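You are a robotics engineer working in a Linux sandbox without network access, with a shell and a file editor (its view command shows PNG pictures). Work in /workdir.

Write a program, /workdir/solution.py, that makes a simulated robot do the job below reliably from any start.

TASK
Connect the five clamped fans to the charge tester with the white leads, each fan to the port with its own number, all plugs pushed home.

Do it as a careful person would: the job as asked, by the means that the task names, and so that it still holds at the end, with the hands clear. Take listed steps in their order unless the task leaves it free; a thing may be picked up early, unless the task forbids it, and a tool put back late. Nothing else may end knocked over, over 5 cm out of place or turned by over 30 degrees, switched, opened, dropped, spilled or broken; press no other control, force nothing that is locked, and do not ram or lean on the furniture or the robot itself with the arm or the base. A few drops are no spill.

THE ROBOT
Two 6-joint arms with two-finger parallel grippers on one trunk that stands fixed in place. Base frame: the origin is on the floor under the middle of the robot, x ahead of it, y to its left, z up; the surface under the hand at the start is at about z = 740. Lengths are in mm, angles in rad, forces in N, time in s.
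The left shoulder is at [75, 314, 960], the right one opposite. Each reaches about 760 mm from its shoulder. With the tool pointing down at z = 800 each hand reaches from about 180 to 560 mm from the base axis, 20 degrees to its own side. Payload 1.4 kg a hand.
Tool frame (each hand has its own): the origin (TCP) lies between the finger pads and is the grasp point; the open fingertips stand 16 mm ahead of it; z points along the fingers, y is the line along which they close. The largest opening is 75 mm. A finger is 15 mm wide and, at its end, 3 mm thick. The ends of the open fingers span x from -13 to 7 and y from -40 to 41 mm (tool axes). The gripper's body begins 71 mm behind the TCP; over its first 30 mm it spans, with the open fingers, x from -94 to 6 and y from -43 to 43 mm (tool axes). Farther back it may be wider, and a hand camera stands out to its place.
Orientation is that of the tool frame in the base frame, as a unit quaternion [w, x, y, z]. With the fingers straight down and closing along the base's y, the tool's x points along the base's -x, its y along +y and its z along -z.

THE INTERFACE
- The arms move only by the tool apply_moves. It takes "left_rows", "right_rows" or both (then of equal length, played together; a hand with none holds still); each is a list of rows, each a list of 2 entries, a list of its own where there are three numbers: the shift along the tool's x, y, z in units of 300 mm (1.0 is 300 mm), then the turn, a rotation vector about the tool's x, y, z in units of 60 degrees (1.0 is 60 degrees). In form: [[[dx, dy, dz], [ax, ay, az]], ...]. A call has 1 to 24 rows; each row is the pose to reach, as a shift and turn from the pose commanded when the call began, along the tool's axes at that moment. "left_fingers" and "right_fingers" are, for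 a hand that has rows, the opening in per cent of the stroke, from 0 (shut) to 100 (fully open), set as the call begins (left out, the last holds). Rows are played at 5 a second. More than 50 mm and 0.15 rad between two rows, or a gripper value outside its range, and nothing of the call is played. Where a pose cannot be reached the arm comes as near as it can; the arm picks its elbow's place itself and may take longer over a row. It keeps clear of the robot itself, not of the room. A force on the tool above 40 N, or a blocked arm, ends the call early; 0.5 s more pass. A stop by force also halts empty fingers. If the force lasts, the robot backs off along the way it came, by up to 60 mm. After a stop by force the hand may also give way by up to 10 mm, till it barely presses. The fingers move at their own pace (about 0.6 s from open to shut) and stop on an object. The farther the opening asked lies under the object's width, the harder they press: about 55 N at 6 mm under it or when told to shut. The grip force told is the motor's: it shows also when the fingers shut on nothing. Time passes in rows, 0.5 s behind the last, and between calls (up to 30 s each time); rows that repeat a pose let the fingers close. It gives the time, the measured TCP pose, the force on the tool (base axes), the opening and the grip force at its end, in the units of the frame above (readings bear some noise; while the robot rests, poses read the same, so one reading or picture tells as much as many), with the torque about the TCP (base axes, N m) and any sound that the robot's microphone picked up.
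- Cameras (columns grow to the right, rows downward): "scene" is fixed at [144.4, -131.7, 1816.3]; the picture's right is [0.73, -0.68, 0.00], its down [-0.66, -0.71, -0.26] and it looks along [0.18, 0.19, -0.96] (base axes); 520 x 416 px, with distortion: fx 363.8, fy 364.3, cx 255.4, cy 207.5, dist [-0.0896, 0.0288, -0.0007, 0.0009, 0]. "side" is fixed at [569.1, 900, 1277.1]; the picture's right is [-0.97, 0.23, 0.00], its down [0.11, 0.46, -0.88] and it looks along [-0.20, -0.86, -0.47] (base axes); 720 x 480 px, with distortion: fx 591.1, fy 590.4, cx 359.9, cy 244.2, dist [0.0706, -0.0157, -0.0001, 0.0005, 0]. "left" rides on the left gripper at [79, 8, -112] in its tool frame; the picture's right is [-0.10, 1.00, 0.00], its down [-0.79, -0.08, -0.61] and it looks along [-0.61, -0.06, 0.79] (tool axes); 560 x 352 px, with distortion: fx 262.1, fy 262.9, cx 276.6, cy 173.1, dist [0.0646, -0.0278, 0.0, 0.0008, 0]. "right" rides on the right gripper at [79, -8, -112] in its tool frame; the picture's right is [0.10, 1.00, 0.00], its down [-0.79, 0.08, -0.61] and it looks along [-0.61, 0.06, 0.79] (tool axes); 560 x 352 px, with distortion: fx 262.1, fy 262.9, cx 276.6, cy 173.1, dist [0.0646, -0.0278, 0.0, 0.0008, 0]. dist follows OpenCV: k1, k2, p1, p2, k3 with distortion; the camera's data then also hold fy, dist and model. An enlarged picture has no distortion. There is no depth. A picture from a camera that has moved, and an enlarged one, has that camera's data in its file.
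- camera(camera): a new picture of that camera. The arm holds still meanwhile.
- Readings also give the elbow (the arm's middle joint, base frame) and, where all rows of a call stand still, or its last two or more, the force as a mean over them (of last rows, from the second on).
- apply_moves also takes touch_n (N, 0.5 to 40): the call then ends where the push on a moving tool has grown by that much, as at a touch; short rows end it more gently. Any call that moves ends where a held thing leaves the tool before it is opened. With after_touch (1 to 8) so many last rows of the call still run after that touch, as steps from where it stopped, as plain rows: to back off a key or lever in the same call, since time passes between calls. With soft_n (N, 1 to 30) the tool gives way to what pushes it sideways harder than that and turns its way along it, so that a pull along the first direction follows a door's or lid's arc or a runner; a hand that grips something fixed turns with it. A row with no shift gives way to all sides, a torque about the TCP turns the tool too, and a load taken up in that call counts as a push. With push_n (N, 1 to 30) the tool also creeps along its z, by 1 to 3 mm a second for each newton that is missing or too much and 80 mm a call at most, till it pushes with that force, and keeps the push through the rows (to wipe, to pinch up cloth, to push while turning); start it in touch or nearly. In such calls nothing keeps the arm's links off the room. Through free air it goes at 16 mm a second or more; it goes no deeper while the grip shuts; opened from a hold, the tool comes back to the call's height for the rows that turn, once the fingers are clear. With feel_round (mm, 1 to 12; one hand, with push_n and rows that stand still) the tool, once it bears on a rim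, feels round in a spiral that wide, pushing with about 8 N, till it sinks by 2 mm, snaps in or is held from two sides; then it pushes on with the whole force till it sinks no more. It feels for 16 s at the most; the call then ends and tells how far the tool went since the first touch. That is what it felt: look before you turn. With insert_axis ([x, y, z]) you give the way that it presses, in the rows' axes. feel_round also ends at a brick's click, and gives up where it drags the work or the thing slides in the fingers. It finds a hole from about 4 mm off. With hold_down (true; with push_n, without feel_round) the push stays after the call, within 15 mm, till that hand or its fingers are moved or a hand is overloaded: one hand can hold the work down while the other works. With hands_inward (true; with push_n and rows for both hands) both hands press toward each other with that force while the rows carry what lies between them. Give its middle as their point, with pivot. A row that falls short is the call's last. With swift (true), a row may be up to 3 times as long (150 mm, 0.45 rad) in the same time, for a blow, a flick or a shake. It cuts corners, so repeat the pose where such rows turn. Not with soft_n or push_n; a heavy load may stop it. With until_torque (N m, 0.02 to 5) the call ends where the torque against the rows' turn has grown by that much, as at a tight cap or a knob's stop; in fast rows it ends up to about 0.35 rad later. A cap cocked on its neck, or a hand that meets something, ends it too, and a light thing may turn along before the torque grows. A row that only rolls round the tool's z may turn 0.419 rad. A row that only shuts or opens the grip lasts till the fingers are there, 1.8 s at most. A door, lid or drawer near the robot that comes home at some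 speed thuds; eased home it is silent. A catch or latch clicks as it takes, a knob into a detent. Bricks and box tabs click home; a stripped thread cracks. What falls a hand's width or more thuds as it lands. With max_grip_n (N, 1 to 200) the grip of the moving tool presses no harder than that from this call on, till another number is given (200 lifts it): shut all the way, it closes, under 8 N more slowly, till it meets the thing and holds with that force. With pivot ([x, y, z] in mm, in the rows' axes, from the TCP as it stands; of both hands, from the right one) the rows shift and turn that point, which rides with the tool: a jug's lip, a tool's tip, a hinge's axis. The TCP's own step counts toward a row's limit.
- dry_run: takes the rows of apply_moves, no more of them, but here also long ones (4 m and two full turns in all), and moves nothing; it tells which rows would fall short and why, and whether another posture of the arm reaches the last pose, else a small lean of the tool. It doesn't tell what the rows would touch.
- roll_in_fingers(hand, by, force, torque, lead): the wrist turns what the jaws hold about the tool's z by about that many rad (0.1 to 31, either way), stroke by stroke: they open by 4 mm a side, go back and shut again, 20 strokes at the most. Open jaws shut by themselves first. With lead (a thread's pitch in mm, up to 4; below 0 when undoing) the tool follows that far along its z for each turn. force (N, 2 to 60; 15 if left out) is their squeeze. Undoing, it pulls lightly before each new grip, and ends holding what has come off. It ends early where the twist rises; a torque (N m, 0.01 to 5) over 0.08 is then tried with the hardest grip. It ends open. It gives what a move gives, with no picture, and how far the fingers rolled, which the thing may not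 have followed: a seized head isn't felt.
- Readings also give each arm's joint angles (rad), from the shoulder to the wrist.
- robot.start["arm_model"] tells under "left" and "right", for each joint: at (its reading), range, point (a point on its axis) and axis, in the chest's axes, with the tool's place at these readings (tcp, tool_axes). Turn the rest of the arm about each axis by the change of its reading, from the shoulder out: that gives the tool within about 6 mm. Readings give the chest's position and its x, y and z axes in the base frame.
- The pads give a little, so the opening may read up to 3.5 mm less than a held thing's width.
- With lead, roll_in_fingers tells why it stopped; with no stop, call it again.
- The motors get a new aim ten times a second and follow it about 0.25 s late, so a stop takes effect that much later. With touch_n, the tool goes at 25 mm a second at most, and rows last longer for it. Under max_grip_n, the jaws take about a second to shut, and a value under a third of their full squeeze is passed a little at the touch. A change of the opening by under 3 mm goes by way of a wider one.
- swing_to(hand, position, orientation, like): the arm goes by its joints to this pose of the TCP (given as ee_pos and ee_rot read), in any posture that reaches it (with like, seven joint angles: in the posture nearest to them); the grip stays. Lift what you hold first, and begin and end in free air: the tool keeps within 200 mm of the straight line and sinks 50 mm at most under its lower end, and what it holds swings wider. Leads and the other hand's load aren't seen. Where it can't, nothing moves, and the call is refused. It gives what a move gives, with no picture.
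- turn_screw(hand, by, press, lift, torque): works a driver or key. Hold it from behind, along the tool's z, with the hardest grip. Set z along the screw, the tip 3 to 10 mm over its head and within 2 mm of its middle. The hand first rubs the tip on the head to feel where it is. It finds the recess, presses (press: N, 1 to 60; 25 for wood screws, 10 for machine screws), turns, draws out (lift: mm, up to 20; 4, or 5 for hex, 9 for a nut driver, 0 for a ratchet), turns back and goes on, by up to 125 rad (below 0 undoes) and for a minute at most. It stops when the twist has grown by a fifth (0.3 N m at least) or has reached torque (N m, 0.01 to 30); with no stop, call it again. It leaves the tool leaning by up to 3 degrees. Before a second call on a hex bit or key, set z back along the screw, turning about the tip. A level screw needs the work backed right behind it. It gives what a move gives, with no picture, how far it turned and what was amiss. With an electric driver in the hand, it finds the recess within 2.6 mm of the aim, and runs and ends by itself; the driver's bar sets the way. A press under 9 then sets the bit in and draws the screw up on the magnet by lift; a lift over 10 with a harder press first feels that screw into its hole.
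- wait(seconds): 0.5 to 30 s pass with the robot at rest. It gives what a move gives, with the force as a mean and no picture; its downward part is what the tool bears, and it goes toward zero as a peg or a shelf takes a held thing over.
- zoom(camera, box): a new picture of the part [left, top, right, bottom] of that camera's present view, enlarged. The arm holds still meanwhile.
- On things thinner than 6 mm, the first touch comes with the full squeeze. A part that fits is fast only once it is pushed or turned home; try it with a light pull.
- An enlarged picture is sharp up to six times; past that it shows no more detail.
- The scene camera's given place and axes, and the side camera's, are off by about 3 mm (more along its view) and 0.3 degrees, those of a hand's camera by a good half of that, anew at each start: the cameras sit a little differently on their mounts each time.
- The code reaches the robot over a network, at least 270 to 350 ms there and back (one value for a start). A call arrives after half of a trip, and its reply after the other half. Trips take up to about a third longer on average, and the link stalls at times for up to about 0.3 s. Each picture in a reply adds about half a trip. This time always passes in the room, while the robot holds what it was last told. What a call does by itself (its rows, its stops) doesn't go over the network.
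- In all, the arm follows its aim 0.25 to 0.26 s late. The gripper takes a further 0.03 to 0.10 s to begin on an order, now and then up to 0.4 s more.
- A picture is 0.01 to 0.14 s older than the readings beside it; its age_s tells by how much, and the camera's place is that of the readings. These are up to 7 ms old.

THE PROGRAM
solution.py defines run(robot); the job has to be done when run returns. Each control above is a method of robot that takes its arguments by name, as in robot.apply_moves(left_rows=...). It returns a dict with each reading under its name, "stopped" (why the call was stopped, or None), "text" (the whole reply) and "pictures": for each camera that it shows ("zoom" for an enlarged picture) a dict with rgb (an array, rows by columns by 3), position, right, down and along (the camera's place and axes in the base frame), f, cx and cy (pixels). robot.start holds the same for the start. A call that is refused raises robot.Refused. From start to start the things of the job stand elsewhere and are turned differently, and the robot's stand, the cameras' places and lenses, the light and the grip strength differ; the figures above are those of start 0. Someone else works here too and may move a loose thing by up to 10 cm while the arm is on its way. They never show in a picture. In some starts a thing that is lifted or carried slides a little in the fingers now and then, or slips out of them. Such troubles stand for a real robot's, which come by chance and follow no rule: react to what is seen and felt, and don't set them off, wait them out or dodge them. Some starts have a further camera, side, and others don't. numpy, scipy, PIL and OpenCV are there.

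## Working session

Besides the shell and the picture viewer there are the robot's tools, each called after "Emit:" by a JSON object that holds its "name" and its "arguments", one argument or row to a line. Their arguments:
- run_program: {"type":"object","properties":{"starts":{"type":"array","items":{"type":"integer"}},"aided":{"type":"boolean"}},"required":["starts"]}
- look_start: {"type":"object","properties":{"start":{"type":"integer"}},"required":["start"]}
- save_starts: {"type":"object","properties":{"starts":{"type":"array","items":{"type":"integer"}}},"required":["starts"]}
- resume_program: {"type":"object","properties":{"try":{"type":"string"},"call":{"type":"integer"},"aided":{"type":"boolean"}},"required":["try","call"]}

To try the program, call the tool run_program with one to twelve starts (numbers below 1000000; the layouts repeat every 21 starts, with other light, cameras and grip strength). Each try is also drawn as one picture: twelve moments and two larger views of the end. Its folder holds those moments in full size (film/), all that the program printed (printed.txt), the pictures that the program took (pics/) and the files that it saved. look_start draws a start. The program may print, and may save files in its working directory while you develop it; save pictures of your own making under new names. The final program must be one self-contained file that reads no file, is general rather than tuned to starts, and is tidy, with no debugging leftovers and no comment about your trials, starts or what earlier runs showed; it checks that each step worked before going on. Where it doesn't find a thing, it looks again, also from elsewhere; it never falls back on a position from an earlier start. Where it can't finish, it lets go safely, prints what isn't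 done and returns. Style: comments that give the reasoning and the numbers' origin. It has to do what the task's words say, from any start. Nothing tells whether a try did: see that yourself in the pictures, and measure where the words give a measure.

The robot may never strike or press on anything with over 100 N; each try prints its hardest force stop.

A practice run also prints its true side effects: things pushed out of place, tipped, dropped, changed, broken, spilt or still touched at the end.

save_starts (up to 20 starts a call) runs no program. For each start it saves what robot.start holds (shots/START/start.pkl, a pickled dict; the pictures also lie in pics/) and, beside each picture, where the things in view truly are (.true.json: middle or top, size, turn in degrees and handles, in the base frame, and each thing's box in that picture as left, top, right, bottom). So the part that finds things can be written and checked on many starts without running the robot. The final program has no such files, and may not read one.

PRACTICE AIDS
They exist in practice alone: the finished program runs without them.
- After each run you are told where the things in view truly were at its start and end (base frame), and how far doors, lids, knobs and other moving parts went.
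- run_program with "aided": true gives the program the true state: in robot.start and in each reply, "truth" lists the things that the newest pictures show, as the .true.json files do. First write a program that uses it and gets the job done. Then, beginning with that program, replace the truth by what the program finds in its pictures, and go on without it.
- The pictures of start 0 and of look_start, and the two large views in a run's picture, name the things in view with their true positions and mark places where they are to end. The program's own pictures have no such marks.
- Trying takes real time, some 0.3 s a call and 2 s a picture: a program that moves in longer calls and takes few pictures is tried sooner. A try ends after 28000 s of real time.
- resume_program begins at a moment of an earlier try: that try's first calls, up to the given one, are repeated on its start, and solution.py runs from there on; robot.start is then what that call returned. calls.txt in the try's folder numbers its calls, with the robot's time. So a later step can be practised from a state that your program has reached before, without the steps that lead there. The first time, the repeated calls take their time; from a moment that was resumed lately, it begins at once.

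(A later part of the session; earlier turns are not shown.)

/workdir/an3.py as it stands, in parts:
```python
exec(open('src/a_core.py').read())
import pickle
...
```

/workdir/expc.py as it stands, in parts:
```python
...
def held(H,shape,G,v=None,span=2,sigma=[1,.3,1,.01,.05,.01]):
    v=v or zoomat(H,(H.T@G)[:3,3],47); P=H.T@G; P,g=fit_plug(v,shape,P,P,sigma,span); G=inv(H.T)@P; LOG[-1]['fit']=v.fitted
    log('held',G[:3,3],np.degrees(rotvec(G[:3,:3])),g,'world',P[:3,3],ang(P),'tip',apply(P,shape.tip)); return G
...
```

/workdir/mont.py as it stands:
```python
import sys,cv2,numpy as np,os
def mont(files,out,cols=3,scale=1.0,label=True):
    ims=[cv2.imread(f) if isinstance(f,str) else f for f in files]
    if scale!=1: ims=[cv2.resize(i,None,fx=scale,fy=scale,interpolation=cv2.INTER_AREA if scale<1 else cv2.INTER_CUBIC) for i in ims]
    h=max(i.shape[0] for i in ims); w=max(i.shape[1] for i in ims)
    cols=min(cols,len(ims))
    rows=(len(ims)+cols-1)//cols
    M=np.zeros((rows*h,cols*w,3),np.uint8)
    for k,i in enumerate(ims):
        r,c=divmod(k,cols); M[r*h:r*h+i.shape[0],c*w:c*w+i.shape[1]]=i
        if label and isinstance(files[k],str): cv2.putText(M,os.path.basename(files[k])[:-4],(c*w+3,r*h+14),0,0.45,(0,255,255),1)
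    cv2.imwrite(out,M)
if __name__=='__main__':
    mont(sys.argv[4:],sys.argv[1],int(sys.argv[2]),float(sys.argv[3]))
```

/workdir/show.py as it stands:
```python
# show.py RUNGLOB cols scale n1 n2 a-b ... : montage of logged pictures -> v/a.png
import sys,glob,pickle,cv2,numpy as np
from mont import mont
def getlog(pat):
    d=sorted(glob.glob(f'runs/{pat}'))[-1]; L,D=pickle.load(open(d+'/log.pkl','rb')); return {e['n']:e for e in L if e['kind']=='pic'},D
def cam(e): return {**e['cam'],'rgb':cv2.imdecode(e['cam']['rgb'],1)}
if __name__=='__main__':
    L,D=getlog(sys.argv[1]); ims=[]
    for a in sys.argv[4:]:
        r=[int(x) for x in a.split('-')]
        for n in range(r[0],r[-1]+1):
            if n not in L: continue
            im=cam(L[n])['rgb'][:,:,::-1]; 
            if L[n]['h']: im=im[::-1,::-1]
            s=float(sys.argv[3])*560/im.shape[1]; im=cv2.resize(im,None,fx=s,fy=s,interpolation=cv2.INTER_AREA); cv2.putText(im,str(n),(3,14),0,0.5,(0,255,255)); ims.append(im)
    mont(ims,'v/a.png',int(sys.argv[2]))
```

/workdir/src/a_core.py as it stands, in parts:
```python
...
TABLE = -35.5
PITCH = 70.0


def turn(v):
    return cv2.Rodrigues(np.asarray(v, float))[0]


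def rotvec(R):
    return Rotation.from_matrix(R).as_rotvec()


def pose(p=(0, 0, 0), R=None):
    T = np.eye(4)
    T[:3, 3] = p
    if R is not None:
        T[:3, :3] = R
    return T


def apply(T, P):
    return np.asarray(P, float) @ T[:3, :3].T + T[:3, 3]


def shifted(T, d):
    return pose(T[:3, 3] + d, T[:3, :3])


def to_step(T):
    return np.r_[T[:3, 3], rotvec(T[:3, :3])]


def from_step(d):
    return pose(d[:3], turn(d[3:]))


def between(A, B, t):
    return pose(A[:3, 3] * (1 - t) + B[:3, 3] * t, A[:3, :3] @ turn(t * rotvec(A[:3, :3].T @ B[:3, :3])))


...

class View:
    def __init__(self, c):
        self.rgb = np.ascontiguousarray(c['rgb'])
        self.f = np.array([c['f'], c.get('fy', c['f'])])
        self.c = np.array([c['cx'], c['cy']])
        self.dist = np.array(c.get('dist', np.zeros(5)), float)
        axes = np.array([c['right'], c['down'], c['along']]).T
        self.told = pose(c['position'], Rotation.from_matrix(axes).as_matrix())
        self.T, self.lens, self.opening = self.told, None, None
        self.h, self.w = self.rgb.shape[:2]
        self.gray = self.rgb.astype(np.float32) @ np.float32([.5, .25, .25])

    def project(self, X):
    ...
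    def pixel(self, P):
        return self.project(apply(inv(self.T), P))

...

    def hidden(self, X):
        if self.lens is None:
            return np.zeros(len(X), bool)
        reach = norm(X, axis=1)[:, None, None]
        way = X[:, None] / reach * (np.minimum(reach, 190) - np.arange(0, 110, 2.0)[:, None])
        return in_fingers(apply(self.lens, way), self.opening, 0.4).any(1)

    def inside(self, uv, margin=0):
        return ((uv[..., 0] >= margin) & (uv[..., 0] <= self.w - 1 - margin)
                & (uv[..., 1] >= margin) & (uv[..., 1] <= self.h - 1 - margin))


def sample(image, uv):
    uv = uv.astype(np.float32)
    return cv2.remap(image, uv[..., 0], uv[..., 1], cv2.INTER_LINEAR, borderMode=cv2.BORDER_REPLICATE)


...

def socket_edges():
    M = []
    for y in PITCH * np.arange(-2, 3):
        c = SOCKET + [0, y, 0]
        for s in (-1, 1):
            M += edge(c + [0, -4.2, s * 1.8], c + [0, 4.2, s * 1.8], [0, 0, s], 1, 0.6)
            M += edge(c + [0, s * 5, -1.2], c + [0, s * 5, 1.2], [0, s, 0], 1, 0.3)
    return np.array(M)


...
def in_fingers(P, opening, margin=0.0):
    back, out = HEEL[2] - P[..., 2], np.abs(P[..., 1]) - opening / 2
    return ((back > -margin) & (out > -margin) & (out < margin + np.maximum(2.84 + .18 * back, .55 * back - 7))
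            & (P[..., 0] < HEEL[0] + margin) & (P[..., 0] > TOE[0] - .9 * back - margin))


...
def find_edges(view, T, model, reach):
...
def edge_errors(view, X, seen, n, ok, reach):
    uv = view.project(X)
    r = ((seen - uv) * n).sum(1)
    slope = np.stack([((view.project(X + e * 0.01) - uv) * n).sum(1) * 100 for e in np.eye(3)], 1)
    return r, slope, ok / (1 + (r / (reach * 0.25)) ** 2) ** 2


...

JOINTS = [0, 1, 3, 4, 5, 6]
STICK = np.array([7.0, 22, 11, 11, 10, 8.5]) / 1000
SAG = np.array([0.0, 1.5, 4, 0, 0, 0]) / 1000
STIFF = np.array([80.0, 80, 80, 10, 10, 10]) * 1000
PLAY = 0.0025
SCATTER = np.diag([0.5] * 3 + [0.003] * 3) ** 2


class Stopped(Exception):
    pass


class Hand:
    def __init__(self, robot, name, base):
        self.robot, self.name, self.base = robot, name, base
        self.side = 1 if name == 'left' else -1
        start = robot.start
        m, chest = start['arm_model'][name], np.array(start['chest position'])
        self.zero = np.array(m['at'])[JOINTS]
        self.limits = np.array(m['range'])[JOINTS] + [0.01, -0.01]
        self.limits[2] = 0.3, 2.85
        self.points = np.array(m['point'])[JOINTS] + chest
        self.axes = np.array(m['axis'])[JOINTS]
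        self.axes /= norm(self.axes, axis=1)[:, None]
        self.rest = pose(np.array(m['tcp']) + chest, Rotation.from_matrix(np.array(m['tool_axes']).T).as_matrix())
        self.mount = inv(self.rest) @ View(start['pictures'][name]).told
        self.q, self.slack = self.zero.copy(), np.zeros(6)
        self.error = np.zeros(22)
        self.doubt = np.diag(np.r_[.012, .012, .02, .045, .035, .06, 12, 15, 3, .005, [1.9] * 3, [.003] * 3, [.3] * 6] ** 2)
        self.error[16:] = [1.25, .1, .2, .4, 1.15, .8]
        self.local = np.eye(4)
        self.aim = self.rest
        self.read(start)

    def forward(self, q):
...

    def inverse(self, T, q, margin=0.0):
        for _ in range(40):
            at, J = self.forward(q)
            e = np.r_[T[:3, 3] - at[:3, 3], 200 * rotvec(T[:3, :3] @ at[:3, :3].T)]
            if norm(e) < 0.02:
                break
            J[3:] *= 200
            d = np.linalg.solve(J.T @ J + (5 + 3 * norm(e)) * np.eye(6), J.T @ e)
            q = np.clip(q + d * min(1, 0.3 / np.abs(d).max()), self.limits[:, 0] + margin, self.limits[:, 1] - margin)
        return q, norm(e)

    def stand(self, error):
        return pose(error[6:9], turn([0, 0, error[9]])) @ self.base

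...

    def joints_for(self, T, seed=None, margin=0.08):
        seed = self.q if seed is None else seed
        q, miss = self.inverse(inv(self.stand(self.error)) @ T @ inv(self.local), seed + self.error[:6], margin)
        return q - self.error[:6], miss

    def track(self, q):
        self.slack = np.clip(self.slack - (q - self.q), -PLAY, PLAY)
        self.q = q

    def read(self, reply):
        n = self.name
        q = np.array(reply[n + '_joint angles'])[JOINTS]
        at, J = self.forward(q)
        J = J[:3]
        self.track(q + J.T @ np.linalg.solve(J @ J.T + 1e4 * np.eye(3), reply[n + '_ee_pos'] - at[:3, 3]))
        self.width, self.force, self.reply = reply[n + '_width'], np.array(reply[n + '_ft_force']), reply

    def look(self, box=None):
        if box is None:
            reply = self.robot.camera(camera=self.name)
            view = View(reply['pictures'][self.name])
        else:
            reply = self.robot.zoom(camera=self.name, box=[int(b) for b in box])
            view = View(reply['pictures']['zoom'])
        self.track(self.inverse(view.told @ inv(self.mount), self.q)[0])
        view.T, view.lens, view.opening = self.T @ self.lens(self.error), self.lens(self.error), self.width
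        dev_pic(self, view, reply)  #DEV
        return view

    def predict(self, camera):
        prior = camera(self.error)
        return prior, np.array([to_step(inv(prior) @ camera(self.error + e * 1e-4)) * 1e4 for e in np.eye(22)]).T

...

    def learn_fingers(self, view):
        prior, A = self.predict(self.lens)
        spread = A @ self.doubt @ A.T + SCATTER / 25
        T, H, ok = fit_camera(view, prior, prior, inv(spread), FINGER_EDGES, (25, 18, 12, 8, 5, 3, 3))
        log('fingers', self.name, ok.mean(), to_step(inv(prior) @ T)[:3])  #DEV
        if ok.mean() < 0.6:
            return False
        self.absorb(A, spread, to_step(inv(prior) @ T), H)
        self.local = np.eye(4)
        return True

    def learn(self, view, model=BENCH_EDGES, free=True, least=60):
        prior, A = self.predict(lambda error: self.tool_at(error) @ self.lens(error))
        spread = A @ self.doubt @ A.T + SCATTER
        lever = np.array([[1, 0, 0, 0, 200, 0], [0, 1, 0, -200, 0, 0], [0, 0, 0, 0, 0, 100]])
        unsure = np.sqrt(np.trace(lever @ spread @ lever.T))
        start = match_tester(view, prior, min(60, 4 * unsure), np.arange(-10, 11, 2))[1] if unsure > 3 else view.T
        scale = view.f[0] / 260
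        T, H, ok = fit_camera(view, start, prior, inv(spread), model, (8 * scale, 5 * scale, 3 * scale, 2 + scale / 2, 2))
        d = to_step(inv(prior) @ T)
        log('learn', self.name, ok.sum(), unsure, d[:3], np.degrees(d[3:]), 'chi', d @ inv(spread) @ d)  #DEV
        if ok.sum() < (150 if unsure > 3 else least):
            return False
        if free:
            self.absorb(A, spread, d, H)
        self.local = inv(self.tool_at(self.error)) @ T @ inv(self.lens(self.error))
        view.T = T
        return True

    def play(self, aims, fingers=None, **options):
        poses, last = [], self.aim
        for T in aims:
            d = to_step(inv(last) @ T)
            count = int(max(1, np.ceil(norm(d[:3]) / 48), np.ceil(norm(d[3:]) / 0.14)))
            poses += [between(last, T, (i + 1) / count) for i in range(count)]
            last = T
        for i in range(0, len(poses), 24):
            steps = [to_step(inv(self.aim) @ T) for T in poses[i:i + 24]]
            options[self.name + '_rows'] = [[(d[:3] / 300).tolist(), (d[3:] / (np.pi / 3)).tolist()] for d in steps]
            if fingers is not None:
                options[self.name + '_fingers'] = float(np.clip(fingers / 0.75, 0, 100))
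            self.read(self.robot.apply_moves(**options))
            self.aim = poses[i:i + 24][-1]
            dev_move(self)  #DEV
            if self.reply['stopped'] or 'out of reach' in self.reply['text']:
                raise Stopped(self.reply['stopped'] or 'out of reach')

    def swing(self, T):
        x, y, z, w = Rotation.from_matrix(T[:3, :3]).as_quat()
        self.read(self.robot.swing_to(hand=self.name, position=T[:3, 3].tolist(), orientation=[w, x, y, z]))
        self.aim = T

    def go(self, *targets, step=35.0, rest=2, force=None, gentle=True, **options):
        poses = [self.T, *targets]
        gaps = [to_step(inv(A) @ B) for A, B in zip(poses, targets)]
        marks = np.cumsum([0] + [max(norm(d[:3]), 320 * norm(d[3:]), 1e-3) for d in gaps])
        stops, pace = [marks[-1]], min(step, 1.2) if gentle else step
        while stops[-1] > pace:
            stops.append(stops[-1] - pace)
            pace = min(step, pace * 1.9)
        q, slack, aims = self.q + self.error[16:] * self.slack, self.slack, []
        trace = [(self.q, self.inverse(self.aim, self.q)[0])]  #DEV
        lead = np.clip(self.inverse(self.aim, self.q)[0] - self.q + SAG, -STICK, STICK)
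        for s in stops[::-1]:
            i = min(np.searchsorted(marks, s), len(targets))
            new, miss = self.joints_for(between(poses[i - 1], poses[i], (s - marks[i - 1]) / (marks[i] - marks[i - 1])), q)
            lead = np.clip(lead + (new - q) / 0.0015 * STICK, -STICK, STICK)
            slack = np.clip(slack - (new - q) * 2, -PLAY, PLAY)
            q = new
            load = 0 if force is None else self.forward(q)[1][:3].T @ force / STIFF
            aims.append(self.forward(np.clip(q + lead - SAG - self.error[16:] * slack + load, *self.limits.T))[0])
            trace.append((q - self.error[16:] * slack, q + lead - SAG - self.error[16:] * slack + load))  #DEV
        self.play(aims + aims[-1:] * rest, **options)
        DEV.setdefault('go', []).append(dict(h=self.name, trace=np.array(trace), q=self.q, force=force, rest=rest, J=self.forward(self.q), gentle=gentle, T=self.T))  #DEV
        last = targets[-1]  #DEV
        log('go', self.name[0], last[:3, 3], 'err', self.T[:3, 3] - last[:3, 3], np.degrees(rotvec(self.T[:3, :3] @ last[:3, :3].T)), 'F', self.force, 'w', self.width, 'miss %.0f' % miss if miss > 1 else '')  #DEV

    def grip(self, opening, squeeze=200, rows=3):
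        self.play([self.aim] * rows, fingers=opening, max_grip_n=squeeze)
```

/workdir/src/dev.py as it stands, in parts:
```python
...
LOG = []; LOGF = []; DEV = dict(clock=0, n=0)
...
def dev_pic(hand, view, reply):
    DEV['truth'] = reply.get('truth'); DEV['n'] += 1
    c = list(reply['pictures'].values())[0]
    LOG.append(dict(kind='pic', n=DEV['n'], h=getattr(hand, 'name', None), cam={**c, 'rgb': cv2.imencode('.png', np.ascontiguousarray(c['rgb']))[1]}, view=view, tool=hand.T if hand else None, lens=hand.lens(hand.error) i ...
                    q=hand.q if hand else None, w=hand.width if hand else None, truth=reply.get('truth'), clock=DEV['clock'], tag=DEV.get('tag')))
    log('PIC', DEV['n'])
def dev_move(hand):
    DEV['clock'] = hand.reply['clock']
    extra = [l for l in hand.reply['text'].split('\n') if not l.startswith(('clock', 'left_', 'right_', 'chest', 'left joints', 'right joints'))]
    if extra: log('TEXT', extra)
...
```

```bash
cd /workdir && cp -r src src_016 && python3 - <<'E'
s=open('src/a_core.py').read()
def rep(a,b):
    global s
    assert s.count(a)==1,(s.count(a),a)
    s=s.replace(a,b)
def cut(a,b,new):
    global s
    i=s.index(a); j=s.index(b,i) if b else len(s)
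    s=s[:i]+new+s[j:]
rep("PITCH = 70.0\n","""PITCH = 70.0
TESTER = [[-43, -178, -40], [30.5, 178, 0]]
FIXTURE = [[[194, -186, -40], [380, 186, -26]], [[200, -176, -40], [370, 176, 8]], [[178, -162, 0], [310, 162, 32]],
           [[224, -190, -30], [252, 190, 50]], [[295, -172, 0], [362, 172, 58]]]
SOLIDS = np.array([TESTER] + FIXTURE, float)
UP = np.array([0.0, 0, 1])
""")
rep("class View:","""def placed(point, R, at):
    return pose(np.asarray(at, float) - R @ point, R)


def heading_of(P):
    return np.degrees(np.arctan2(P[1, 0], P[0, 0]))


def corners(box):
    return np.array([[x, y, z] for x in box[:, 0] for y in box[:, 1] for z in box[:, 2]])


def distance_to(boxes, P):
    return np.maximum(boxes[:, 0] - P[:, None], P[:, None] - boxes[:, 1]).max(2).min(1)


def out_of_sight(eye, P):
    t = (SOLIDS - eye) / (P - eye + 1e-9)[:, None, None]
    enter, leave = t.min(2).max(2), t.max(2).min(2)
    return ((enter < leave) & (enter < 0.98) & (leave > 0)).any(1)


def outside(outline, uv):
    hull = cv2.convexHull(outline.astype(np.float32))[:, 0]
    sides = np.roll(hull, -1, 0) - hull
    normals = np.c_[sides[:, 1], -sides[:, 0]] / (norm(sides, axis=1)[:, None] + 1e-9)
    return ((uv[:, None] - hull) * normals).sum(2).max(1)


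class View:""")
rep("self.T, self.lens, self.opening = self.told, None, None","self.T, self.lens, self.opening, self.load = self.told, None, None, None")
cut("    def hidden(self, X):","    def inside(","""    def on_level(self, uv, z):
        rays = self.rays(uv) @ self.T[:3, :3].T
        return self.T[:3, 3] + rays * (z - self.T[2, 3]) / np.minimum(rays[:, 2:], -0.01)

    def scale(self, P):
        return self.f[0] / np.maximum(apply(inv(self.T), P)[..., 2], 1)

    def hidden(self, X):
        reach = norm(X, axis=1)[:, None, None]
        way = X[:, None] / reach * (np.minimum(reach, 190) - np.arange(0, 110, 2.0)[:, None])
        return in_fingers(apply(self.lens, way), self.opening, 0.4).any(1) | out_of_sight(self.T[:3, 3], apply(self.T, X))

""")
rep("def socket_edges():\n    M = []\n    for y in PITCH * np.arange(-2, 3):","def socket_edges():\n    M = []\n    for y in PITCH * np.arange(-2, 3):")
cut("JOINTS = [0","class Hand:","""JOINTS = [0, 1, 3, 4, 5, 6]
STICK = np.array([6.5, 25, 13, 11, 11, 9.5]) / 1000
SAG = np.array([0.0, 4, 2, 0, 0, 0]) / 1000
STIFF = np.array([80.0, 80, 80, 10, 10, 10]) * 1000
PLAY = 0.0025
SCATTER = np.diag([0.5] * 3 + [0.003] * 3) ** 2


class Trouble(Exception):
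    pass


class Stopped(Trouble):
    pass


""")
rep("""        self.mount = inv(self.rest) @ View(start['pictures'][name]).told
        self.q, self.slack = self.zero.copy(), np.zeros(6)
""","""        self.camera = View(start['pictures'][name])
        self.mount = inv(self.rest) @ self.camera.told
        self.q, self.slack = self.zero.copy(), np.zeros(6)
        self.stick, self.sag = STICK.copy(), SAG.copy()
        self.held, self.calibrated, self.in_step = None, False, True
""")
cut("    def inverse(self","    def stand(","""    def inverse(self, T, q, margin=0.0, lever=200):
        low, high = self.limits[:, 0] + margin, self.limits[:, 1] - margin
        for _ in range(40):
            at, J = self.forward(q)
            e = np.r_[T[:3, 3] - at[:3, 3], lever * rotvec(T[:3, :3] @ at[:3, :3].T)]
            J[3:] *= lever
            damping = (5 + 3 * norm(e)) * np.eye(6)
            d = np.linalg.solve(J.T @ J + damping, J.T @ e)
            J = J * ~((q <= low) & (d < 0) | (q >= high) & (d > 0))
            d = np.linalg.solve(J.T @ J + damping, J.T @ e)
            q = np.clip(q + d * 0.3 / max(0.3, np.abs(d).max()), low, high)
            if np.abs(d).max() < 5e-5:
                break
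        return q, norm(e)

""")
cut("    def joints_for(","    def track(","""    def joints_for(self, T, seed=None):
        T = inv(self.stand(self.error)) @ T @ inv(self.local)
        if seed is None:
            way = T[:3, 3] - self.points[0]
            seed = np.array([-np.arctan2(way[1], way[0]), 0.6, 1.6, 0.7, 1.57, 0])
        q, miss = self.inverse(T, seed + self.error[:6], 0.08)
        if miss > 1:
            q = self.inverse(T, q, 0.08, 20)[0]
        return q - self.error[:6], miss

    def reaches(self, T):
        return self.joints_for(T)[1] < 1

""")
cut("    def look(self","    def predict(","""    def look(self, at=None, size=70):
        lens = self.lens(self.error)
        if at is None:
            reply = self.robot.camera(camera=self.name)
            view = View(reply['pictures'][self.name])
        else:
            full = self.camera
            full.T, frame = self.T @ lens, np.array([full.w, full.h])
            half = np.clip(size * full.scale(at), full.h / 6, full.h - 2) / full.h * frame / 2
            middle = np.clip(full.pixel(at), half, frame - half)
            reply = self.robot.zoom(camera=self.name, box=[int(b) for b in np.r_[middle - half, middle + half]])
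            view = View(reply['pictures']['zoom'])
        self.track(self.inverse(view.told @ inv(self.mount), self.q, -0.05)[0])
        view.T, view.lens, view.opening = self.T @ lens, lens, self.width
        dev_pic(self, view, reply)  #DEV
        return view

""")
rep("""    def learn_fingers(self, view):
""","""    def learn_fingers(self):
        view = self.look(apply(self.T, [0, 0, 4]), 68)
""")
rep("""        scale = view.f[0] / 260
        T, H, ok =""","""        scale = view.f[0] / 260
        X = apply(inv(start), model[:, :3])
        shown = view.inside(view.project(X)) & (X[:, 2] > 20)
        shown[shown] = ~view.hidden(X[shown]) if unsure <= 3 else True
        if self.held:
            shown &= outside(view.project(apply(inv(view.lens) @ self.held.P, self.held.shape.points)), view.project(X)) > 3 * scale
        if shown.sum() < least:
            return False
        model = model[shown]
        T, H, ok =""")
rep("if ok.sum() < (150 if unsure > 3 else least):","if ok.sum() < (150 if unsure > 3 else least) or d @ inv(spread) @ d > (80 if free else 200):")
rep("unsure = np.sqrt(np.trace(lever @ spread @ lever.T))","unsure = 0 if self.calibrated else np.sqrt(np.trace(lever @ spread @ lever.T))")
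rep("log('learn', self.name, ok.sum(), unsure,","log('learn', self.name, ok.sum(), len(ok), unsure,")
cut("            self.read(self.robot.apply_moves(**options))",None,"""            self.read(self.robot.apply_moves(**options))
            self.aim = poses[i:i + 24][-1]
            dev_move(self)  #DEV
            if self.reply['stopped'] or 'out of reach' in self.reply['text']:
                self.aim, self.in_step = self.measured(), 'the measured one' in self.reply['text']
                raise Stopped(self.reply['stopped'] or 'a pose was out of reach')

    def measured(self):
        w, x, y, z = self.reply[self.name + '_ee_rot']
        return pose(self.reply[self.name + '_ee_pos'], Rotation.from_quat([x, y, z, w]).as_matrix())

    def swing(self, T):
        x, y, z, w = Rotation.from_matrix(T[:3, :3]).as_quat()
        self.read(self.robot.swing_to(hand=self.name, position=T[:3, 3].tolist(), orientation=[w, x, y, z]))
        dev_move(self)  #DEV
        self.aim, self.in_step = T, not self.reply['stopped']

    def go(self, *targets, step=35.0, rest=2, force=None, **options):
        poses = [self.T, *targets]
        gaps = [to_step(inv(A) @ B) for A, B in zip(poses, targets)]
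        marks = np.cumsum([0] + [max(norm(d[:3]), 320 * norm(d[3:]), 1e-3) for d in gaps])
        stops, pace = [marks[-1]], min(step, 1.2)
        while stops[-1] > pace:
            stops.append(stops[-1] - pace)
            pace = min(step, pace * 1.9)
        q, slack, aims, way = self.q + self.error[16:] * self.slack, self.slack, [], []
        pull = np.clip((self.inverse(self.aim, self.q)[0] - self.q + self.sag) / self.stick, -1, 1)
        for s in stops[::-1]:
            i = min(np.searchsorted(marks, s), len(targets))
            new, miss = self.joints_for(between(poses[i - 1], poses[i], (s - marks[i - 1]) / (marks[i] - marks[i - 1])), q)
            pull = np.clip(pull + (new - q) / 0.0015, -1, 1)
            slack = np.clip(slack - (new - q) * 2, -PLAY, PLAY)
            q, J = new, self.forward(new)[1]
            lead = (pull * self.stick - self.sag) * [1, 0.3 + abs(J[2, 1]) / 610, 1, 1, 1, 1]
            if force is not None:
                lead += J[:3].T @ force / STIFF
            way.append(q - self.error[16:] * slack)
            aims.append(self.forward(np.clip(way[-1] + lead, *self.limits.T))[0])
        self.play(aims + aims[-1:] * rest, **options)
        if force is None and len(way) > 3 and self.T[2, 3] > 0:
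            sense = np.sign(way[-1] - way[-4]) * (np.abs(way[-1] - way[-4]) > 0.004)
            short = np.clip(way[-1] - self.q, -0.005, 0.005) * np.abs(sense)
            self.stick = np.clip(self.stick + 0.12 * short * sense, 0.6 * STICK, 1.5 * STICK)
            self.sag[1:3] -= 0.08 * short[1:3]
        last = targets[-1]  #DEV
        log('go', self.name[0], last[:3, 3], 'err', self.T[:3, 3] - last[:3, 3], np.degrees(rotvec(self.T[:3, :3] @ last[:3, :3].T)), 'F', self.force, 'w', self.width, 'miss %.0f' % miss if miss > 1 else '')  #DEV

    def travel(self, *targets, height=110, **options):
        way = [shifted(T, max(0, height - T[2, 3]) * UP) for T in (self.T, targets[0])]
        here, there = self.joints_for(way[0], self.q)[0], self.joints_for(way[1])[0]
        if abs(here[5] - there[5]) > 1.5:
            way.insert(1, self.stand(self.error) @ self.forward((here + there) / 2)[0])
        self.go(*way, *targets, **options)

    def grip(self, opening, squeeze=200, rows=3):
        self.play([self.aim] * rows, fingers=opening, max_grip_n=squeeze)
""")
# limits apply to the motor readings, so solve with the offsets folded in
rep("""    def inverse(self, T, q, margin=0.0, lever=200):""","""    def inverse(self, T, q, margin=0.0, offset=0.0, lever=200):""")
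rep("""            at, J = self.forward(q)
            e = np.r_""","""            at, J = self.forward(q + offset)
            e = np.r_""")
rep("""        q, miss = self.inverse(T, seed + self.error[:6], 0.08)
        if miss > 1:
            q = self.inverse(T, q, 0.08, 20)[0]
        return q - self.error[:6], miss""","""        q, miss = self.inverse(T, seed, 0.04, self.error[:6])
        if miss > 1:
            q = self.inverse(T, q, 0.04, self.error[:6], 20)[0]
        return q, miss""")
open('src/a_core.py','w').write(s)
E
cat > src/b_plug.py <<'E'


class Shape:
    def __init__(self, name, length, width, thick, radius, nose, nose_width, nose_thick, tail, tail_radius):
        self.name, self.length, self.width, self.thick, self.nose = name, length, width, thick, nose
        self.tip = np.array([length / 2 + nose, 0, 0])
        self.end = np.array([-length / 2 - tail, 0, 0])
        signs = corners(np.array([[-1.0] * 3, [1.0] * 3]))
        ball = (signs[1:] + 1) / norm(signs[1:] + 1, axis=1)[:, None]
        self.body = (signs[:, None] * (np.array([length, width, thick]) / 2 - radius + radius * ball)).reshape(-1, 3)
        self.metal = np.array([[length / 2 + x, y * (nose_width / 2 - t), z * (nose_thick / 2 - t)]
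                               for x, t in ((0, 0), (nose - 2.5, 0), (nose, 0.8)) for y in (-1, 1) for z in (-1, 1)])
        ring = np.linspace(0, 2 * np.pi, 12, endpoint=False)
        self.sleeve = np.array([[-length / 2 - x, r * np.cos(a), r * np.sin(a)]
                                for x, r in ((0, tail_radius), (tail, 2.3)) for a in ring])
        self.parts = [self.body, self.sleeve, self.metal]
        self.points = np.vstack(self.parts)

    def outline(self, view, C):
        pixels = [view.project(apply(C, P)).astype(np.float32) for P in self.parts]
        rows = []
        for k, part in enumerate(self.parts):
            hull = cv2.convexHull(pixels[k], returnPoints=False).ravel()
            P, px = part[hull], pixels[k][hull]
            D = np.roll(P, -1, 0) - P
            marks = np.r_[0, np.cumsum(norm(np.roll(px, -1, 0) - px, axis=1))]
            at = np.arange(0, marks[-1], max(1.2, 0.5 * view.f[0] / max(C[2, 3], 50)))
            i = np.searchsorted(marks, at, 'right') - 1
            Q = P[i] + D[i] * ((at - marks[i]) / (marks[i + 1] - marks[i]))[:, None]
            keep = Q[:, 0] > self.end[0] + 0.5
            for j in {0, 1, 2} - {k}:
                keep &= outside(pixels[j], view.project(apply(C, Q))) > 1.5
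            along = D[i] / norm(D[i], axis=1)[:, None]
            rows.append(np.c_[Q, along, 0.1 * (part.mean(0) - Q), np.ones(len(Q)), np.full(len(Q), k)][keep])
        return np.vstack(rows)


WIDE = Shape('wide', 24.2, 16.2, 9.2, 2.1, 8.8, 12.2, 4.5, 9, 3.35)
SMALL = Shape('small', 22.3, 12.6, 8.2, 2.1, 6.6, 8.5, 2.8, 9, 3.2)


class Plug:
    def __init__(self, shape, P, score=1.0):
        self.shape, self.P, self.score = shape, P, score
        self.middle = P[:3, 3]
        self.lowest = apply(P, shape.points)[:, 2].min()

    def __repr__(self):  #DEV
        return '%s(%.1f %.1f %.1f|h%.0f p%.0f r%.0f|%.2f)' % (self.shape.name, *self.middle, heading_of(self.P), *np.degrees([np.arcsin(self.P[2, 0]), np.arctan(self.P[2, 1] / self.P[2, 2])]), self.score)  #DEV


def lying(heading, dip=0, roll=0):
    return Rotation.from_euler('ZYX', [heading, dip, roll], degrees=True).as_matrix()


def fit_plug(view, plug, sigma, span):
    shape, P, info = plug.shape, plug.P, np.diag(np.asarray(sigma, float) ** -2)
    reach, reaches = min(span * view.scale(plug.middle), 90), [3, 3]
    while reach > 3.5:
        reaches.insert(-2, reach)
        reach /= 1.5
    for reach in reaches:
        whole = shape.outline(view, inv(view.T) @ P)
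        X = apply(inv(view.T) @ P, whole[:, :3])
        model = whole[~view.hidden(X) & view.inside(view.project(X), 3)]
        if (model[:, 10] == 0).sum() < 12:
            return Plug(shape, P, 0.0)
        seen, n, ok = find_edges(view, inv(view.T) @ P, model, reach)
        for _ in range(4):
            C = inv(view.T) @ P
            r, G, w = edge_errors(view, apply(C, model[:, :3]), seen, n, ok, reach)
            G = G @ C[:3, :3]
            w = w * np.array([1, .5, .2])[model[:, 10].astype(int)]
            J = np.c_[G, np.cross(model[:, :3], G)]
            P = P @ from_step(np.linalg.solve(J.T @ (J * w[:, None]) + info, J.T @ (w * r) + info @ to_step(inv(P) @ plug.P)))
    good = ok & (np.abs(r) < np.clip(0.3 * view.scale(P[:3, 3]), 0.7, 1.3))
    found = Plug(shape, P, good[model[:, 10] == 0].sum() / max((model[:, 10] == 0).sum(), 0.4 * (whole[:, 10] == 0).sum()))
    found.fitted = model, r, ok, good, P  #DEV
    return found


def whiteness(view, window):
    rgb = cv2.GaussianBlur(view.rgb.astype(np.float32), (0, 0), 0.7)
    low, green = rgb.min(2), rgb[..., 1] > 1.25 * rgb[..., 0]
    above = low - (np.median(low[green]) if green.mean() > 0.02 else 35)
    peak = np.maximum(ndi.maximum_filter(above, int(window) | 1), 70)
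    return np.clip(above / (0.7 * peak), 0, 1) * (rgb[..., 1] < 1.4 * rgb[..., 0])


def thick_spots(view):
    white = (whiteness(view, 21) > 0.5).astype(np.uint8)
    v, u = np.nonzero(white)
    if not len(u):
        return []
    P = view.on_level(np.c_[u, v], TABLE + 5)
    white[v, u] = ~out_of_sight(view.T[:3, 3], P) & (P[:, 0] < 420) & (norm(P - view.T[:3, 3], axis=1) < 520)
    fine = cv2.resize(white * 255, None, fx=2, fy=2) > 127
    radius = (cv2.distanceTransform(fine.astype(np.uint8), cv2.DIST_L2, 5) - 0.5) / 2
    radius = radius.reshape(view.h, 2, view.w, 2).max((1, 3))[v, u] / view.scale(P)
    spots = []
    while radius.max() > 3.6:
        k = np.argmax(radius)
        if radius[k] < 13 and not view.hidden(apply(inv(view.T), P[k:k + 1]))[0]:
            spots.append(P[k])
        radius[np.hypot(u - u[k], v - v[k]) < max(15, 2 * radius[k]) * view.scale(P[k])] = 0
    return spots


POSTURES = [(shape, heading, dip, roll) for shape in (SMALL, WIDE) for heading in range(-180, 180, 15)
            for dip in (0, 22, 50) for roll in (0, 45, 90, -45)]


def identify(view, near):
    scale, centre = view.scale(near), view.pixel(near)
    grid = centre + scale * (np.stack(np.meshgrid(np.arange(80), np.arange(80)), -1) - 39.5)
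    white = sample(cv2.GaussianBlur(whiteness(view, 25 * scale), (0, 0), 0.4 * scale), grid) * 2 - 1
    X = apply(inv(view.T), view.on_level(grid.reshape(-1, 2), near[2]))
    white *= view.inside(grid) & ~view.hidden(X).reshape(80, 80)
    windows = np.lib.stride_tricks.sliding_window_view(white, (56, 56)).reshape(625, -1).T
    plugs, masks = [], np.zeros((len(POSTURES), 112, 112), np.uint8)
    for mask, (shape, *angles) in zip(masks, POSTURES):
        R = lying(*angles)
        middle = view.on_level(centre, TABLE - (shape.points @ R[2]).min())[0]
        plugs.append(Plug(shape, pose(middle, R)))
        for part, value in ((shape.metal, 2), (shape.sleeve, 1), (shape.body, 1)):
            uv = (view.pixel(apply(plugs[-1].P, part)) - centre) / scale * 2 + 55
            cv2.fillConvexPoly(mask, cv2.convexHull(np.int32(uv * 16)), value, shift=4)
    masks = masks[:, ::2, ::2].reshape(len(plugs), -1)
    match = np.float32(masks == 1) @ windows + np.float32(masks == 2) @ (0.6 * np.maximum(windows, -0.1))
    odd = np.array([(dip > 0) + (dip > 30) + 2 * (roll != 0) for _, _, dip, roll in POSTURES])
    rank, tried, found = match.max(1) - 3 * odd, [], []
    for k in np.argsort(-rank)[:60]:
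        shape, heading, _, roll = POSTURES[k]
        if rank[k] < max(60, 0.75 * rank.max()) or len(tried) == 7:
            break
        if any(s is shape and r == roll and abs((h - heading + 180) % 360 - 180) <= 30 for s, h, _, r in tried):
            continue
        tried.append(POSTURES[k])
        down, right = divmod(np.argmax(match[k]), 25)
        middle = view.on_level(centre + scale * np.array([right - 12, down - 12]), plugs[k].middle[2])[0]
        plug = fit_plug(view, Plug(shape, pose(middle, plugs[k].P[:3, :3])), [2, 2, 2, .05, .05, .1], 3)
        gap = plug.lowest - TABLE
        tail = view.pixel(apply(plug.P, shape.end + np.arange(-5, 7)[:, None] * [1, 0, 0]))
        cable = sample(white, ((tail - centre) / scale + 39.5)[None]).mean()
        doubt = 0.015 * odd[k] + 0.03 * max(0, -gap - 5) + 0.01 * np.clip(gap - 5, 0, 25) + 0.2 * max(0, 0.7 - cable)
        found.append((plug.score - doubt + 0.5 * (rank[k] / rank.max() - 1), plug))
    dev_found(view, found)  #DEV
    merit, plug = max(found, key=lambda f: f[0], default=(0, None))
    return plug if merit > 0.55 else None
E
cat >> src/dev.py <<'E'
def dev_found(view, found):
    found = sorted(found, key=lambda f: -f[0])
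    log('identify', *['%.2f %s' % f for f in found[:3]])
    if found and LOG: LOG[-1]['fit'] = found[0][1].fitted
E
cat > dv.py <<'E'
import glob,pickle,sys
for f in ['src/a_core.py']+sorted(glob.glob('src/[bc]_*.py')): exec(compile(open(f).read(),f,'exec'))
from show import getlog,cam
from mont import mont
np.set_printoptions(precision=2,suppress=True,linewidth=200)
VERB=[0]
def log(*a):
    if VERB[0]: print(*a)
def dev_found(view,found): view.found=sorted(found,key=lambda f:-f[0])
def mkview(e):
    v=View(cam(e)); v.T=e['T']; v.lens=e['lens']; v.opening=e['w']; return v
def drawfit(v,fitted,size=200,mm=26,text=None):
    model,r,ok,good,P=fitted; uv=v.pixel(apply(P,model[:,:3])); c=v.pixel(P[:3,3]); half=mm*v.scale(P[:3,3]); s=size/2/half
    im=cv2.warpAffine(v.rgb[:,:,::-1].copy(),np.array([[s,0,size/2-s*c[0]],[0,s,size/2-s*c[1]]]),(size,size),flags=cv2.INTER_CUBIC)
    for u,g in zip(uv,good): cv2.circle(im,tuple(np.round((u-c)*s+size/2).astype(int)),1,(255,0,0) if g else (0,0,255),-1)
    im=im[::-1,::-1].copy()
    if text: cv2.putText(im,text,(3,12),0,0.4,(0,255,255))
    return im
E
cat > t1.py <<'E'
from dv import *
import time
for run in ('016_start0','016_start1','016_start3'):
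    L,D=getlog(run); B=D['B']
    for n,e in L.items():
        if e['tag'] not in('survey','landed'): continue
        v=mkview(e); err=D[e['h']][1]
        tr=[(t['name'][0],apply(B,t['centre'])+err[6:9],t.get('yaw',0)+90) for t in e['truth'] or [] if 'plug' in t['name']]
        t0=time.time(); sp=thick_spots(v) if v.f[0]<300 else [v.on_level([280,175],TABLE+5)[0]]; out=[]
        for p in sp:
            t=min(tr,key=lambda t:norm(t[1]-p),default=None); pl=identify(v,p)
            lab='FALSE%s'%p[:2].round() if t is None or norm(t[1]-p)>25 else '%s%d'%(t[0],t[2])
            out.append(lab+':'+('-' if pl is None else '%s%d,%.1f'%(pl.shape.name[0],heading_of(pl.P),pl.score)))
        print(run[-1],n,len(tr),'%.1fs'%(time.time()-t0),*out)
E
python3 t1.py
```

```text
0 13 10 4.8s FALSE[ 354. -354.]:- FALSE[ 354. -397.]:w-90,0.8 FALSE[ 353. -427.]:w45,0.7 FALSE[ 351. -323.]:- FALSE[  92. -618.]:s-153,0.8 FALSE[ 209. -615.]:w-151,0.9 w-14:w-13,1.0 FALSE[ 189. -615.]:w-150,0.9 FALSE[ 171. -616.]:w-150,0.9 FALSE[ 130. -615.]:w-151,0.8 FALSE[ 147. -616.]:w-151,0.9 s-31:s-30,1.0 FALSE[ 113. -614.]:s-152,0.7 FALSE[ 251. -406.]:- s-14:s-13,1.0 w-31:- w-14:w-13,1.0 FALSE[ 248. -366.]:s-89,0.9 FALSE[ 362. -376.]:w89,0.7 s-14:s-13,1.0 FALSE[ 246. -419.]:s-90,1.0 s-31:s-30,1.0 FALSE[  42. -184.]:s-75,0.7 FALSE[ 251. -327.]:-
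0 14 10 2.1s w-31:w-30,1.0 s-31:s-30,1.0 FALSE[ 261. -617.]:s179,1.0 w-31:w-30,1.0 FALSE[ 331. -616.]:s0,0.9 FALSE[ 315. -616.]:s0,1.0 FALSE[ 282. -616.]:s0,1.0 FALSE[ 300. -616.]:s0,0.9 s-31:s-30,1.0 FALSE[ 414. -618.]:s0,1.0 FALSE[ 374. -617.]:-
0 15 10 2.1s w-31:w-30,1.0 w-14:w-13,0.9 FALSE[ 394. -272.]:w-90,0.8 FALSE[ 394. -238.]:w-90,1.0 FALSE[ 394. -203.]:w90,1.0 FALSE[ 393. -220.]:w90,1.0 FALSE[ 392. -253.]:w90,1.0 s-31:s-30,1.0 w-14:w-13,0.9 s-14:s-13,1.0 s-14:s-13,1.0
0 16 10 5.1s FALSE[373. 263.]:- FALSE[379. 322.]:- FALSE[377. 344.]:- FALSE[378. 367.]:- FALSE[376. 402.]:- FALSE[369. 230.]:- FALSE[ 80. 607.]:w163,0.9 FALSE[365. 208.]:- w36:w35,1.0 w4:w3,1.0 w29:w28,1.0 FALSE[194. 603.]:w151,0.9 FALSE[176. 603.]:w151,0.9 FALSE[149. 603.]:w151,0.9 FALSE[109. 603.]:- FALSE[130. 603.]:w151,0.9 FALSE[338. 214.]:- s36:s34,1.0 s4:s2,1.0 w29:w28,1.0 s29:w12,0.9 FALSE[260. 363.]:- FALSE[335. 248.]:- FALSE[369. 422.]:- w36:w35,1.0 s29:s27,0.7 s4:s1,1.0
0 17 10 2.7s w36:w35,1.0 w4:w3,1.0 s36:s35,1.0 s4:s3,1.0 s4:s3,1.0 FALSE[242. 604.]:s179,0.6 w4:w3,0.8 w36:w35,1.0 FALSE[283. 604.]:s0,0.6 FALSE[303. 603.]:s0,0.9 FALSE[265. 603.]:s0,0.6 FALSE[337. 604.]:s0,0.7 s36:s35,1.0 FALSE[320. 604.]:s1,0.8
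0 18 10 2.2s w4:w3,1.0 w29:- s4:s3,1.0 s29:s29,1.0 s29:s29,1.0 FALSE[411. 232.]:w89,1.0 FALSE[411. 200.]:w-89,1.0 FALSE[411. 267.]:w90,0.9 FALSE[412. 215.]:w89,1.0 FALSE[412. 247.]:w90,1.0 FALSE[412. 282.]:w90,0.9 FALSE[414. 297.]:w90,0.9
0 35 10 2.7s w36:s33,1.0 w-31:w-88,0.6 w-14:w-14,0.9 w45:w44,1.0 s36:s35,1.0 FALSE[ 258. -300.]:- FALSE[ 288. -316.]:- FALSE[ 241. -270.]:- w-14:w-14,0.6 w45:w44,1.0 FALSE[ 268. -289.]:- FALSE[ 287. -289.]:- FALSE[ 234. -242.]:- s-31:-
0 36 10 0.3s w45:w44,1.0
1 13 10 1.9s FALSE[ -32. -262.]:- w-36:w-34,1.0 w-18:w-17,1.0 s-36:s-34,1.0 FALSE[ -23. -407.]:- FALSE[ -30. -353.]:- FALSE[ -32. -416.]:- FALSE[ -30. -280.]:- FALSE[ 203. -601.]:- s-36:s-34,0.9 FALSE[ -17. -350.]:-
1 14 10 0.9s w-36:w-35,1.0 s-36:s-34,1.0 s-36:s-34,1.0 w-36:w-35,1.0
1 15 10 1.0s w-18:w-18,1.0 w-36:w-34,1.0 s-18:s-18,1.0 s-36:s-34,0.9 FALSE[  24. -209.]:-
1 16 10 3.1s w11:w11,1.0 FALSE[-26. 312.]:- w-14:w-13,1.0 FALSE[-27. 357.]:- FALSE[-41. 302.]:- FALSE[212. 605.]:- w-15:w-14,0.9 FALSE[188. 606.]:- FALSE[-50. 320.]:- s-14:s-14,1.0 FALSE[-41. 367.]:- FALSE[171. 606.]:- w-14:w-13,1.0 w-15:w-14,0.9 FALSE[-53. 372.]:- FALSE[153. 605.]:- FALSE[-61. 327.]:- s-14:s-14,1.0
1 17 10 0.5s w-15:w-15,0.9 s-15:s-14,1.0
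1 18 10 1.7s FALSE[ 21. 201.]:- w-14:w-14,1.0 s11:s10,1.0 w-15:w-14,0.8 FALSE[ 42. 198.]:- s-14:s-14,1.0 s-15:s-14,1.0 s-14:s-14,1.0 w-14:w-14,1.0
1 36 10 1.6s FALSE[ 37. -11.]:- w23:w26,1.0 FALSE[51. 46.]:- FALSE[53. -2.]:- FALSE[53. 80.]:- FALSE[40. 36.]:- w23:w26,1.0 FALSE[61.  9.]:- FALSE[ 309. -303.]:-
1 37 10 0.3s w23:w25,0.8
3 13 10 1.4s w5:w4,1.0 FALSE[ -32. -268.]:- s9:s11,1.0 s5:s4,1.0 FALSE[ 209. -611.]:- FALSE[ 192. -611.]:- w5:w4,1.0 s5:s4,1.0
3 14 10 0.8s FALSE[ 176. -196.]:w11,0.6 FALSE[ 183. -240.]:s10,0.9 w9:w13,0.7 s9:s10,0.9
3 15 10 1.3s w9:w9,1.0 w5:- FALSE[  20. -201.]:- s9:s8,1.0 s5:- w9:w9,1.0 s9:s8,1.0
3 16 10 2.8s FALSE[-39. 370.]:- FALSE[-58. 327.]:- w-1:w0,1.0 w18:w16,1.0 w28:w27,1.0 FALSE[-46. 281.]:- FALSE[-71. 336.]:- s-1:s-1,1.0 s18:s17,1.0 s28:s28,0.8 FALSE[158. 602.]:- FALSE[175. 602.]:- w18:w18,0.9 FALSE[-57. 273.]:- s28:s28,0.8 FALSE[141. 601.]:-
3 17 10 0.9s w28:w28,1.0 w28:w28,1.0 s28:s28,1.0 s28:s28,1.0
3 18 10 1.6s w18:w18,1.0 w28:w27,0.9 s18:s19,1.0 s-1:s-1,1.0 s28:s28,1.0 s-1:s-1,1.0 w18:- s18:s19,1.0
```

```bash
cd /workdir && cat > t1.py <<'E'
from dv import *
import time
ims=[]
for run in ('016_start0','016_start1','016_start3'):
    L,D=getlog(run); B=D['B']
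    for n,e in L.items():
        if e['tag'] not in('survey','landed'): continue
        v=mkview(e); err=D[e['h']][1]
        tr=[(t['name'][0],apply(B,t['centre'])+err[6:9],t.get('yaw',0)+90) for t in e['truth'] or [] if 'plug' in t['name']]
        t0=time.time(); sp=thick_spots(v) if v.f[0]<300 else [v.on_level([280,175],TABLE+5)[0]]; out=[]; nf=0
        for p in sp:
            t=min(tr,key=lambda t:norm(t[1]-p),default=None); pl=identify(v,p); false=t is None or norm(t[1]-p)>25; nf+=false
            bad=(pl is not None) if false else (pl is None or pl.shape.name[0]!=t[0] or abs(heading_of(pl.P)-t[2])>8)
            if not false: out.append('X' if bad else 'ok')
            if bad and v.found: ims.append(drawfit(v,v.found[0][1].fitted,150,40,'%s:%d %s %.2f'%(run[-1],n,'F' if false else t[0],v.found[0][0])))
        print(run[-1],n,'%.1fs'%(time.time()-t0),'false spots',nf,*out)
print(len(ims)); mont(ims[::max(1,len(ims)//24)][:27],'v/a.png',9)
E
python3 t1.py | tail -1
```

```text
51
```

View /workdir/v/a.png

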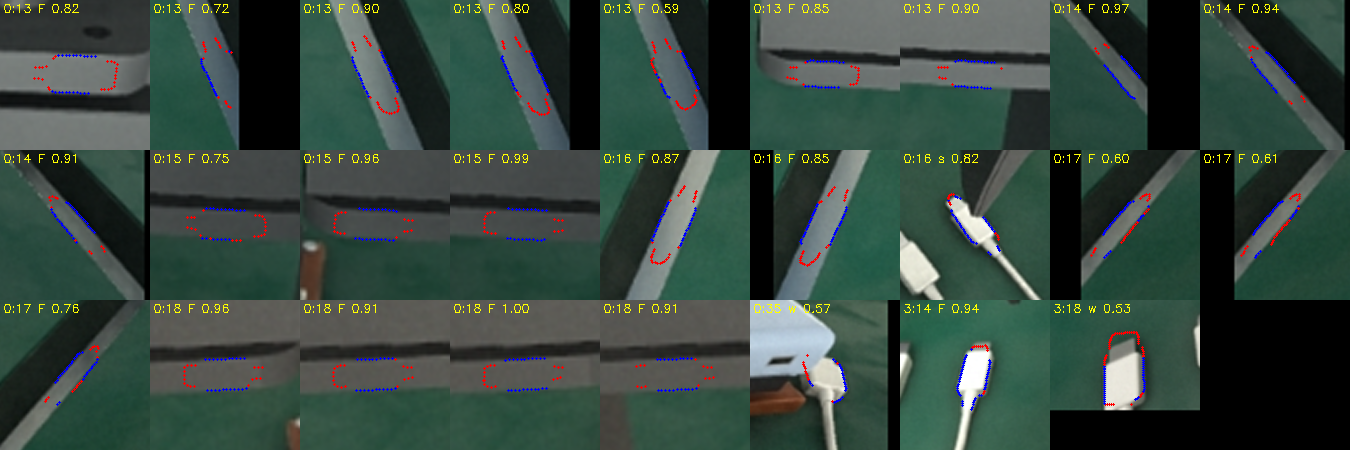

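```bash
cd /workdir && cat > ed.py <<'E'
class Ed:
    def __init__(s,f): s.f=f; s.s=open(f).read()
    def rep(s,a,b):
        assert s.s.count(a)==1,(s.s.count(a),a)
        s.s=s.s.replace(a,b); return s.save()
    def cut(s,a,b,new):
        i=s.s.index(a); j=s.s.index(b,i+1) if b else len(s.s)
        s.s=s.s[:i]+new+s.s[j:]; return s.save()
    def save(s): open(s.f,'w').write(s.s); return s
import os
A=Ed('src/a_core.py'); B=Ed('src/b_plug.py'); C=Ed('src/c_job.py') if os.path.exists('src/c_job.py') else None
E
python3 - <<'E'
from ed import *
A.rep("""        way = X[:, None] / reach * (np.minimum(reach, 190) - np.arange(0, 110, 2.0)[:, None])
        return in_fingers(apply(self.lens, way), self.opening, 0.4).any(1) | out_of_sight(self.T[:3, 3], apply(self.T, X))
""","""        way = apply(self.lens, X[:, None] / reach * (np.minimum(reach, 170) - np.arange(0, 110, 2.0)[:, None]))
        rail = (way[..., 2] < -70) & (way[..., 0] < 27) & (np.abs(way[..., 1]) < 58)
        return (rail | in_fingers(way, self.opening, 0.4)).any(1) | out_of_sight(self.T[:3, 3], apply(self.T, X))
""")
B.rep("good[model[:, 10] == 0].sum() / max((model[:, 10] == 0).sum(), 0.4 * (whole[:, 10] == 0).sum())","good[model[:, 10] < 2].sum() / max((model[:, 10] < 2).sum(), 0.4 * (whole[:, 10] < 2).sum())")
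B.rep("max(15, 2 * radius[k])","max(20, 2 * radius[k])")
B.rep("""        cable = sample(white, ((tail - centre) / scale + 39.5)[None]).mean()
        doubt = 0.015 * odd[k] + 0.03 * max(0, -gap - 5) + 0.01 * np.clip(gap - 5, 0, 25) + 0.2 * max(0, 0.7 - cable)
""","""        cable = sample(white, ((tail - centre) / scale + 39.5)[None]).mean()
        beyond = outside(view.pixel(apply(plug.P, shape.points)), grid.reshape(-1, 2)) / scale
        spill = (white.ravel()[(beyond > 1.5) & (beyond < 6)] > 0).sum() / 500
        doubt = (0.015 * odd[k] + 0.03 * max(0, -gap - 6) + 0.01 * np.clip(gap - 6, 0, 25)
                 + 0.2 * max(0, 0.7 - cable) + max(0, spill - 0.08))
""")
E
python3 t1.py; grep learn runs/016_start3/log.txt | sed -n '11,17p'
```

```text
0 13 2.0s false spots 6 ok ok ok
0 14 1.7s false spots 6 ok ok
0 15 1.4s false spots 0 ok ok ok ok ok ok
0 16 2.2s false spots 5 ok ok ok X ok
0 17 1.9s false spots 5 ok ok ok ok
0 18 1.2s false spots 0 ok X ok ok ok
0 35 2.6s false spots 5 ok X ok ok ok X X
0 36 0.3s false spots 0 ok
1 13 1.6s false spots 5 ok ok ok
1 14 1.0s false spots 0 ok ok ok ok
1 15 1.0s false spots 1 ok ok ok ok
1 16 2.0s false spots 8 ok ok ok
1 17 0.5s false spots 0 ok ok
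1 18 1.7s false spots 2 ok ok ok ok ok ok
1 36 1.2s false spots 5 ok
1 37 0.3s false spots 0 ok
3 13 1.0s false spots 2 ok ok ok
3 14 0.7s false spots 2 ok
3 15 1.0s false spots 1 ok X ok X
3 16 2.2s false spots 6 ok ok ok ok ok ok
3 17 1.0s false spots 0 ok ok ok ok
3 18 1.3s false spots 0 ok ok ok ok ok X
15
  53.0 learn right 100 1.88 [-0.6  0.9  0.6] [-0.  -0.4 -0.1] chi 5.01
  57.0 learn right 0 1.53 [0. 0. 0.] [-0.  0. -0.] chi 0.00
  60.8 learn right 208 1.39 [ 0.1 -0.4 -1. ] [0.1 0.2 0.2] chi 5.04
  66.3 learn left 168 1.78 [-0.4  1.4 -0. ] [-0.4 -0.2 -0.4] chi 12.97
  70.1 learn left 41 1.49 [-0.9  0.3 -0.3] [-0.  -0.4 -0.1] chi 6.03
  73.8 learn left 202 1.40 [ 0.2  0.1 -1.2] [-0.  -0.1 -0.1] chi 4.01
 114.2 learn left 183 1.48 [ 0.5 -1.1 -0.4] [ 0.3 -0.   0.2] chi 5.59
```

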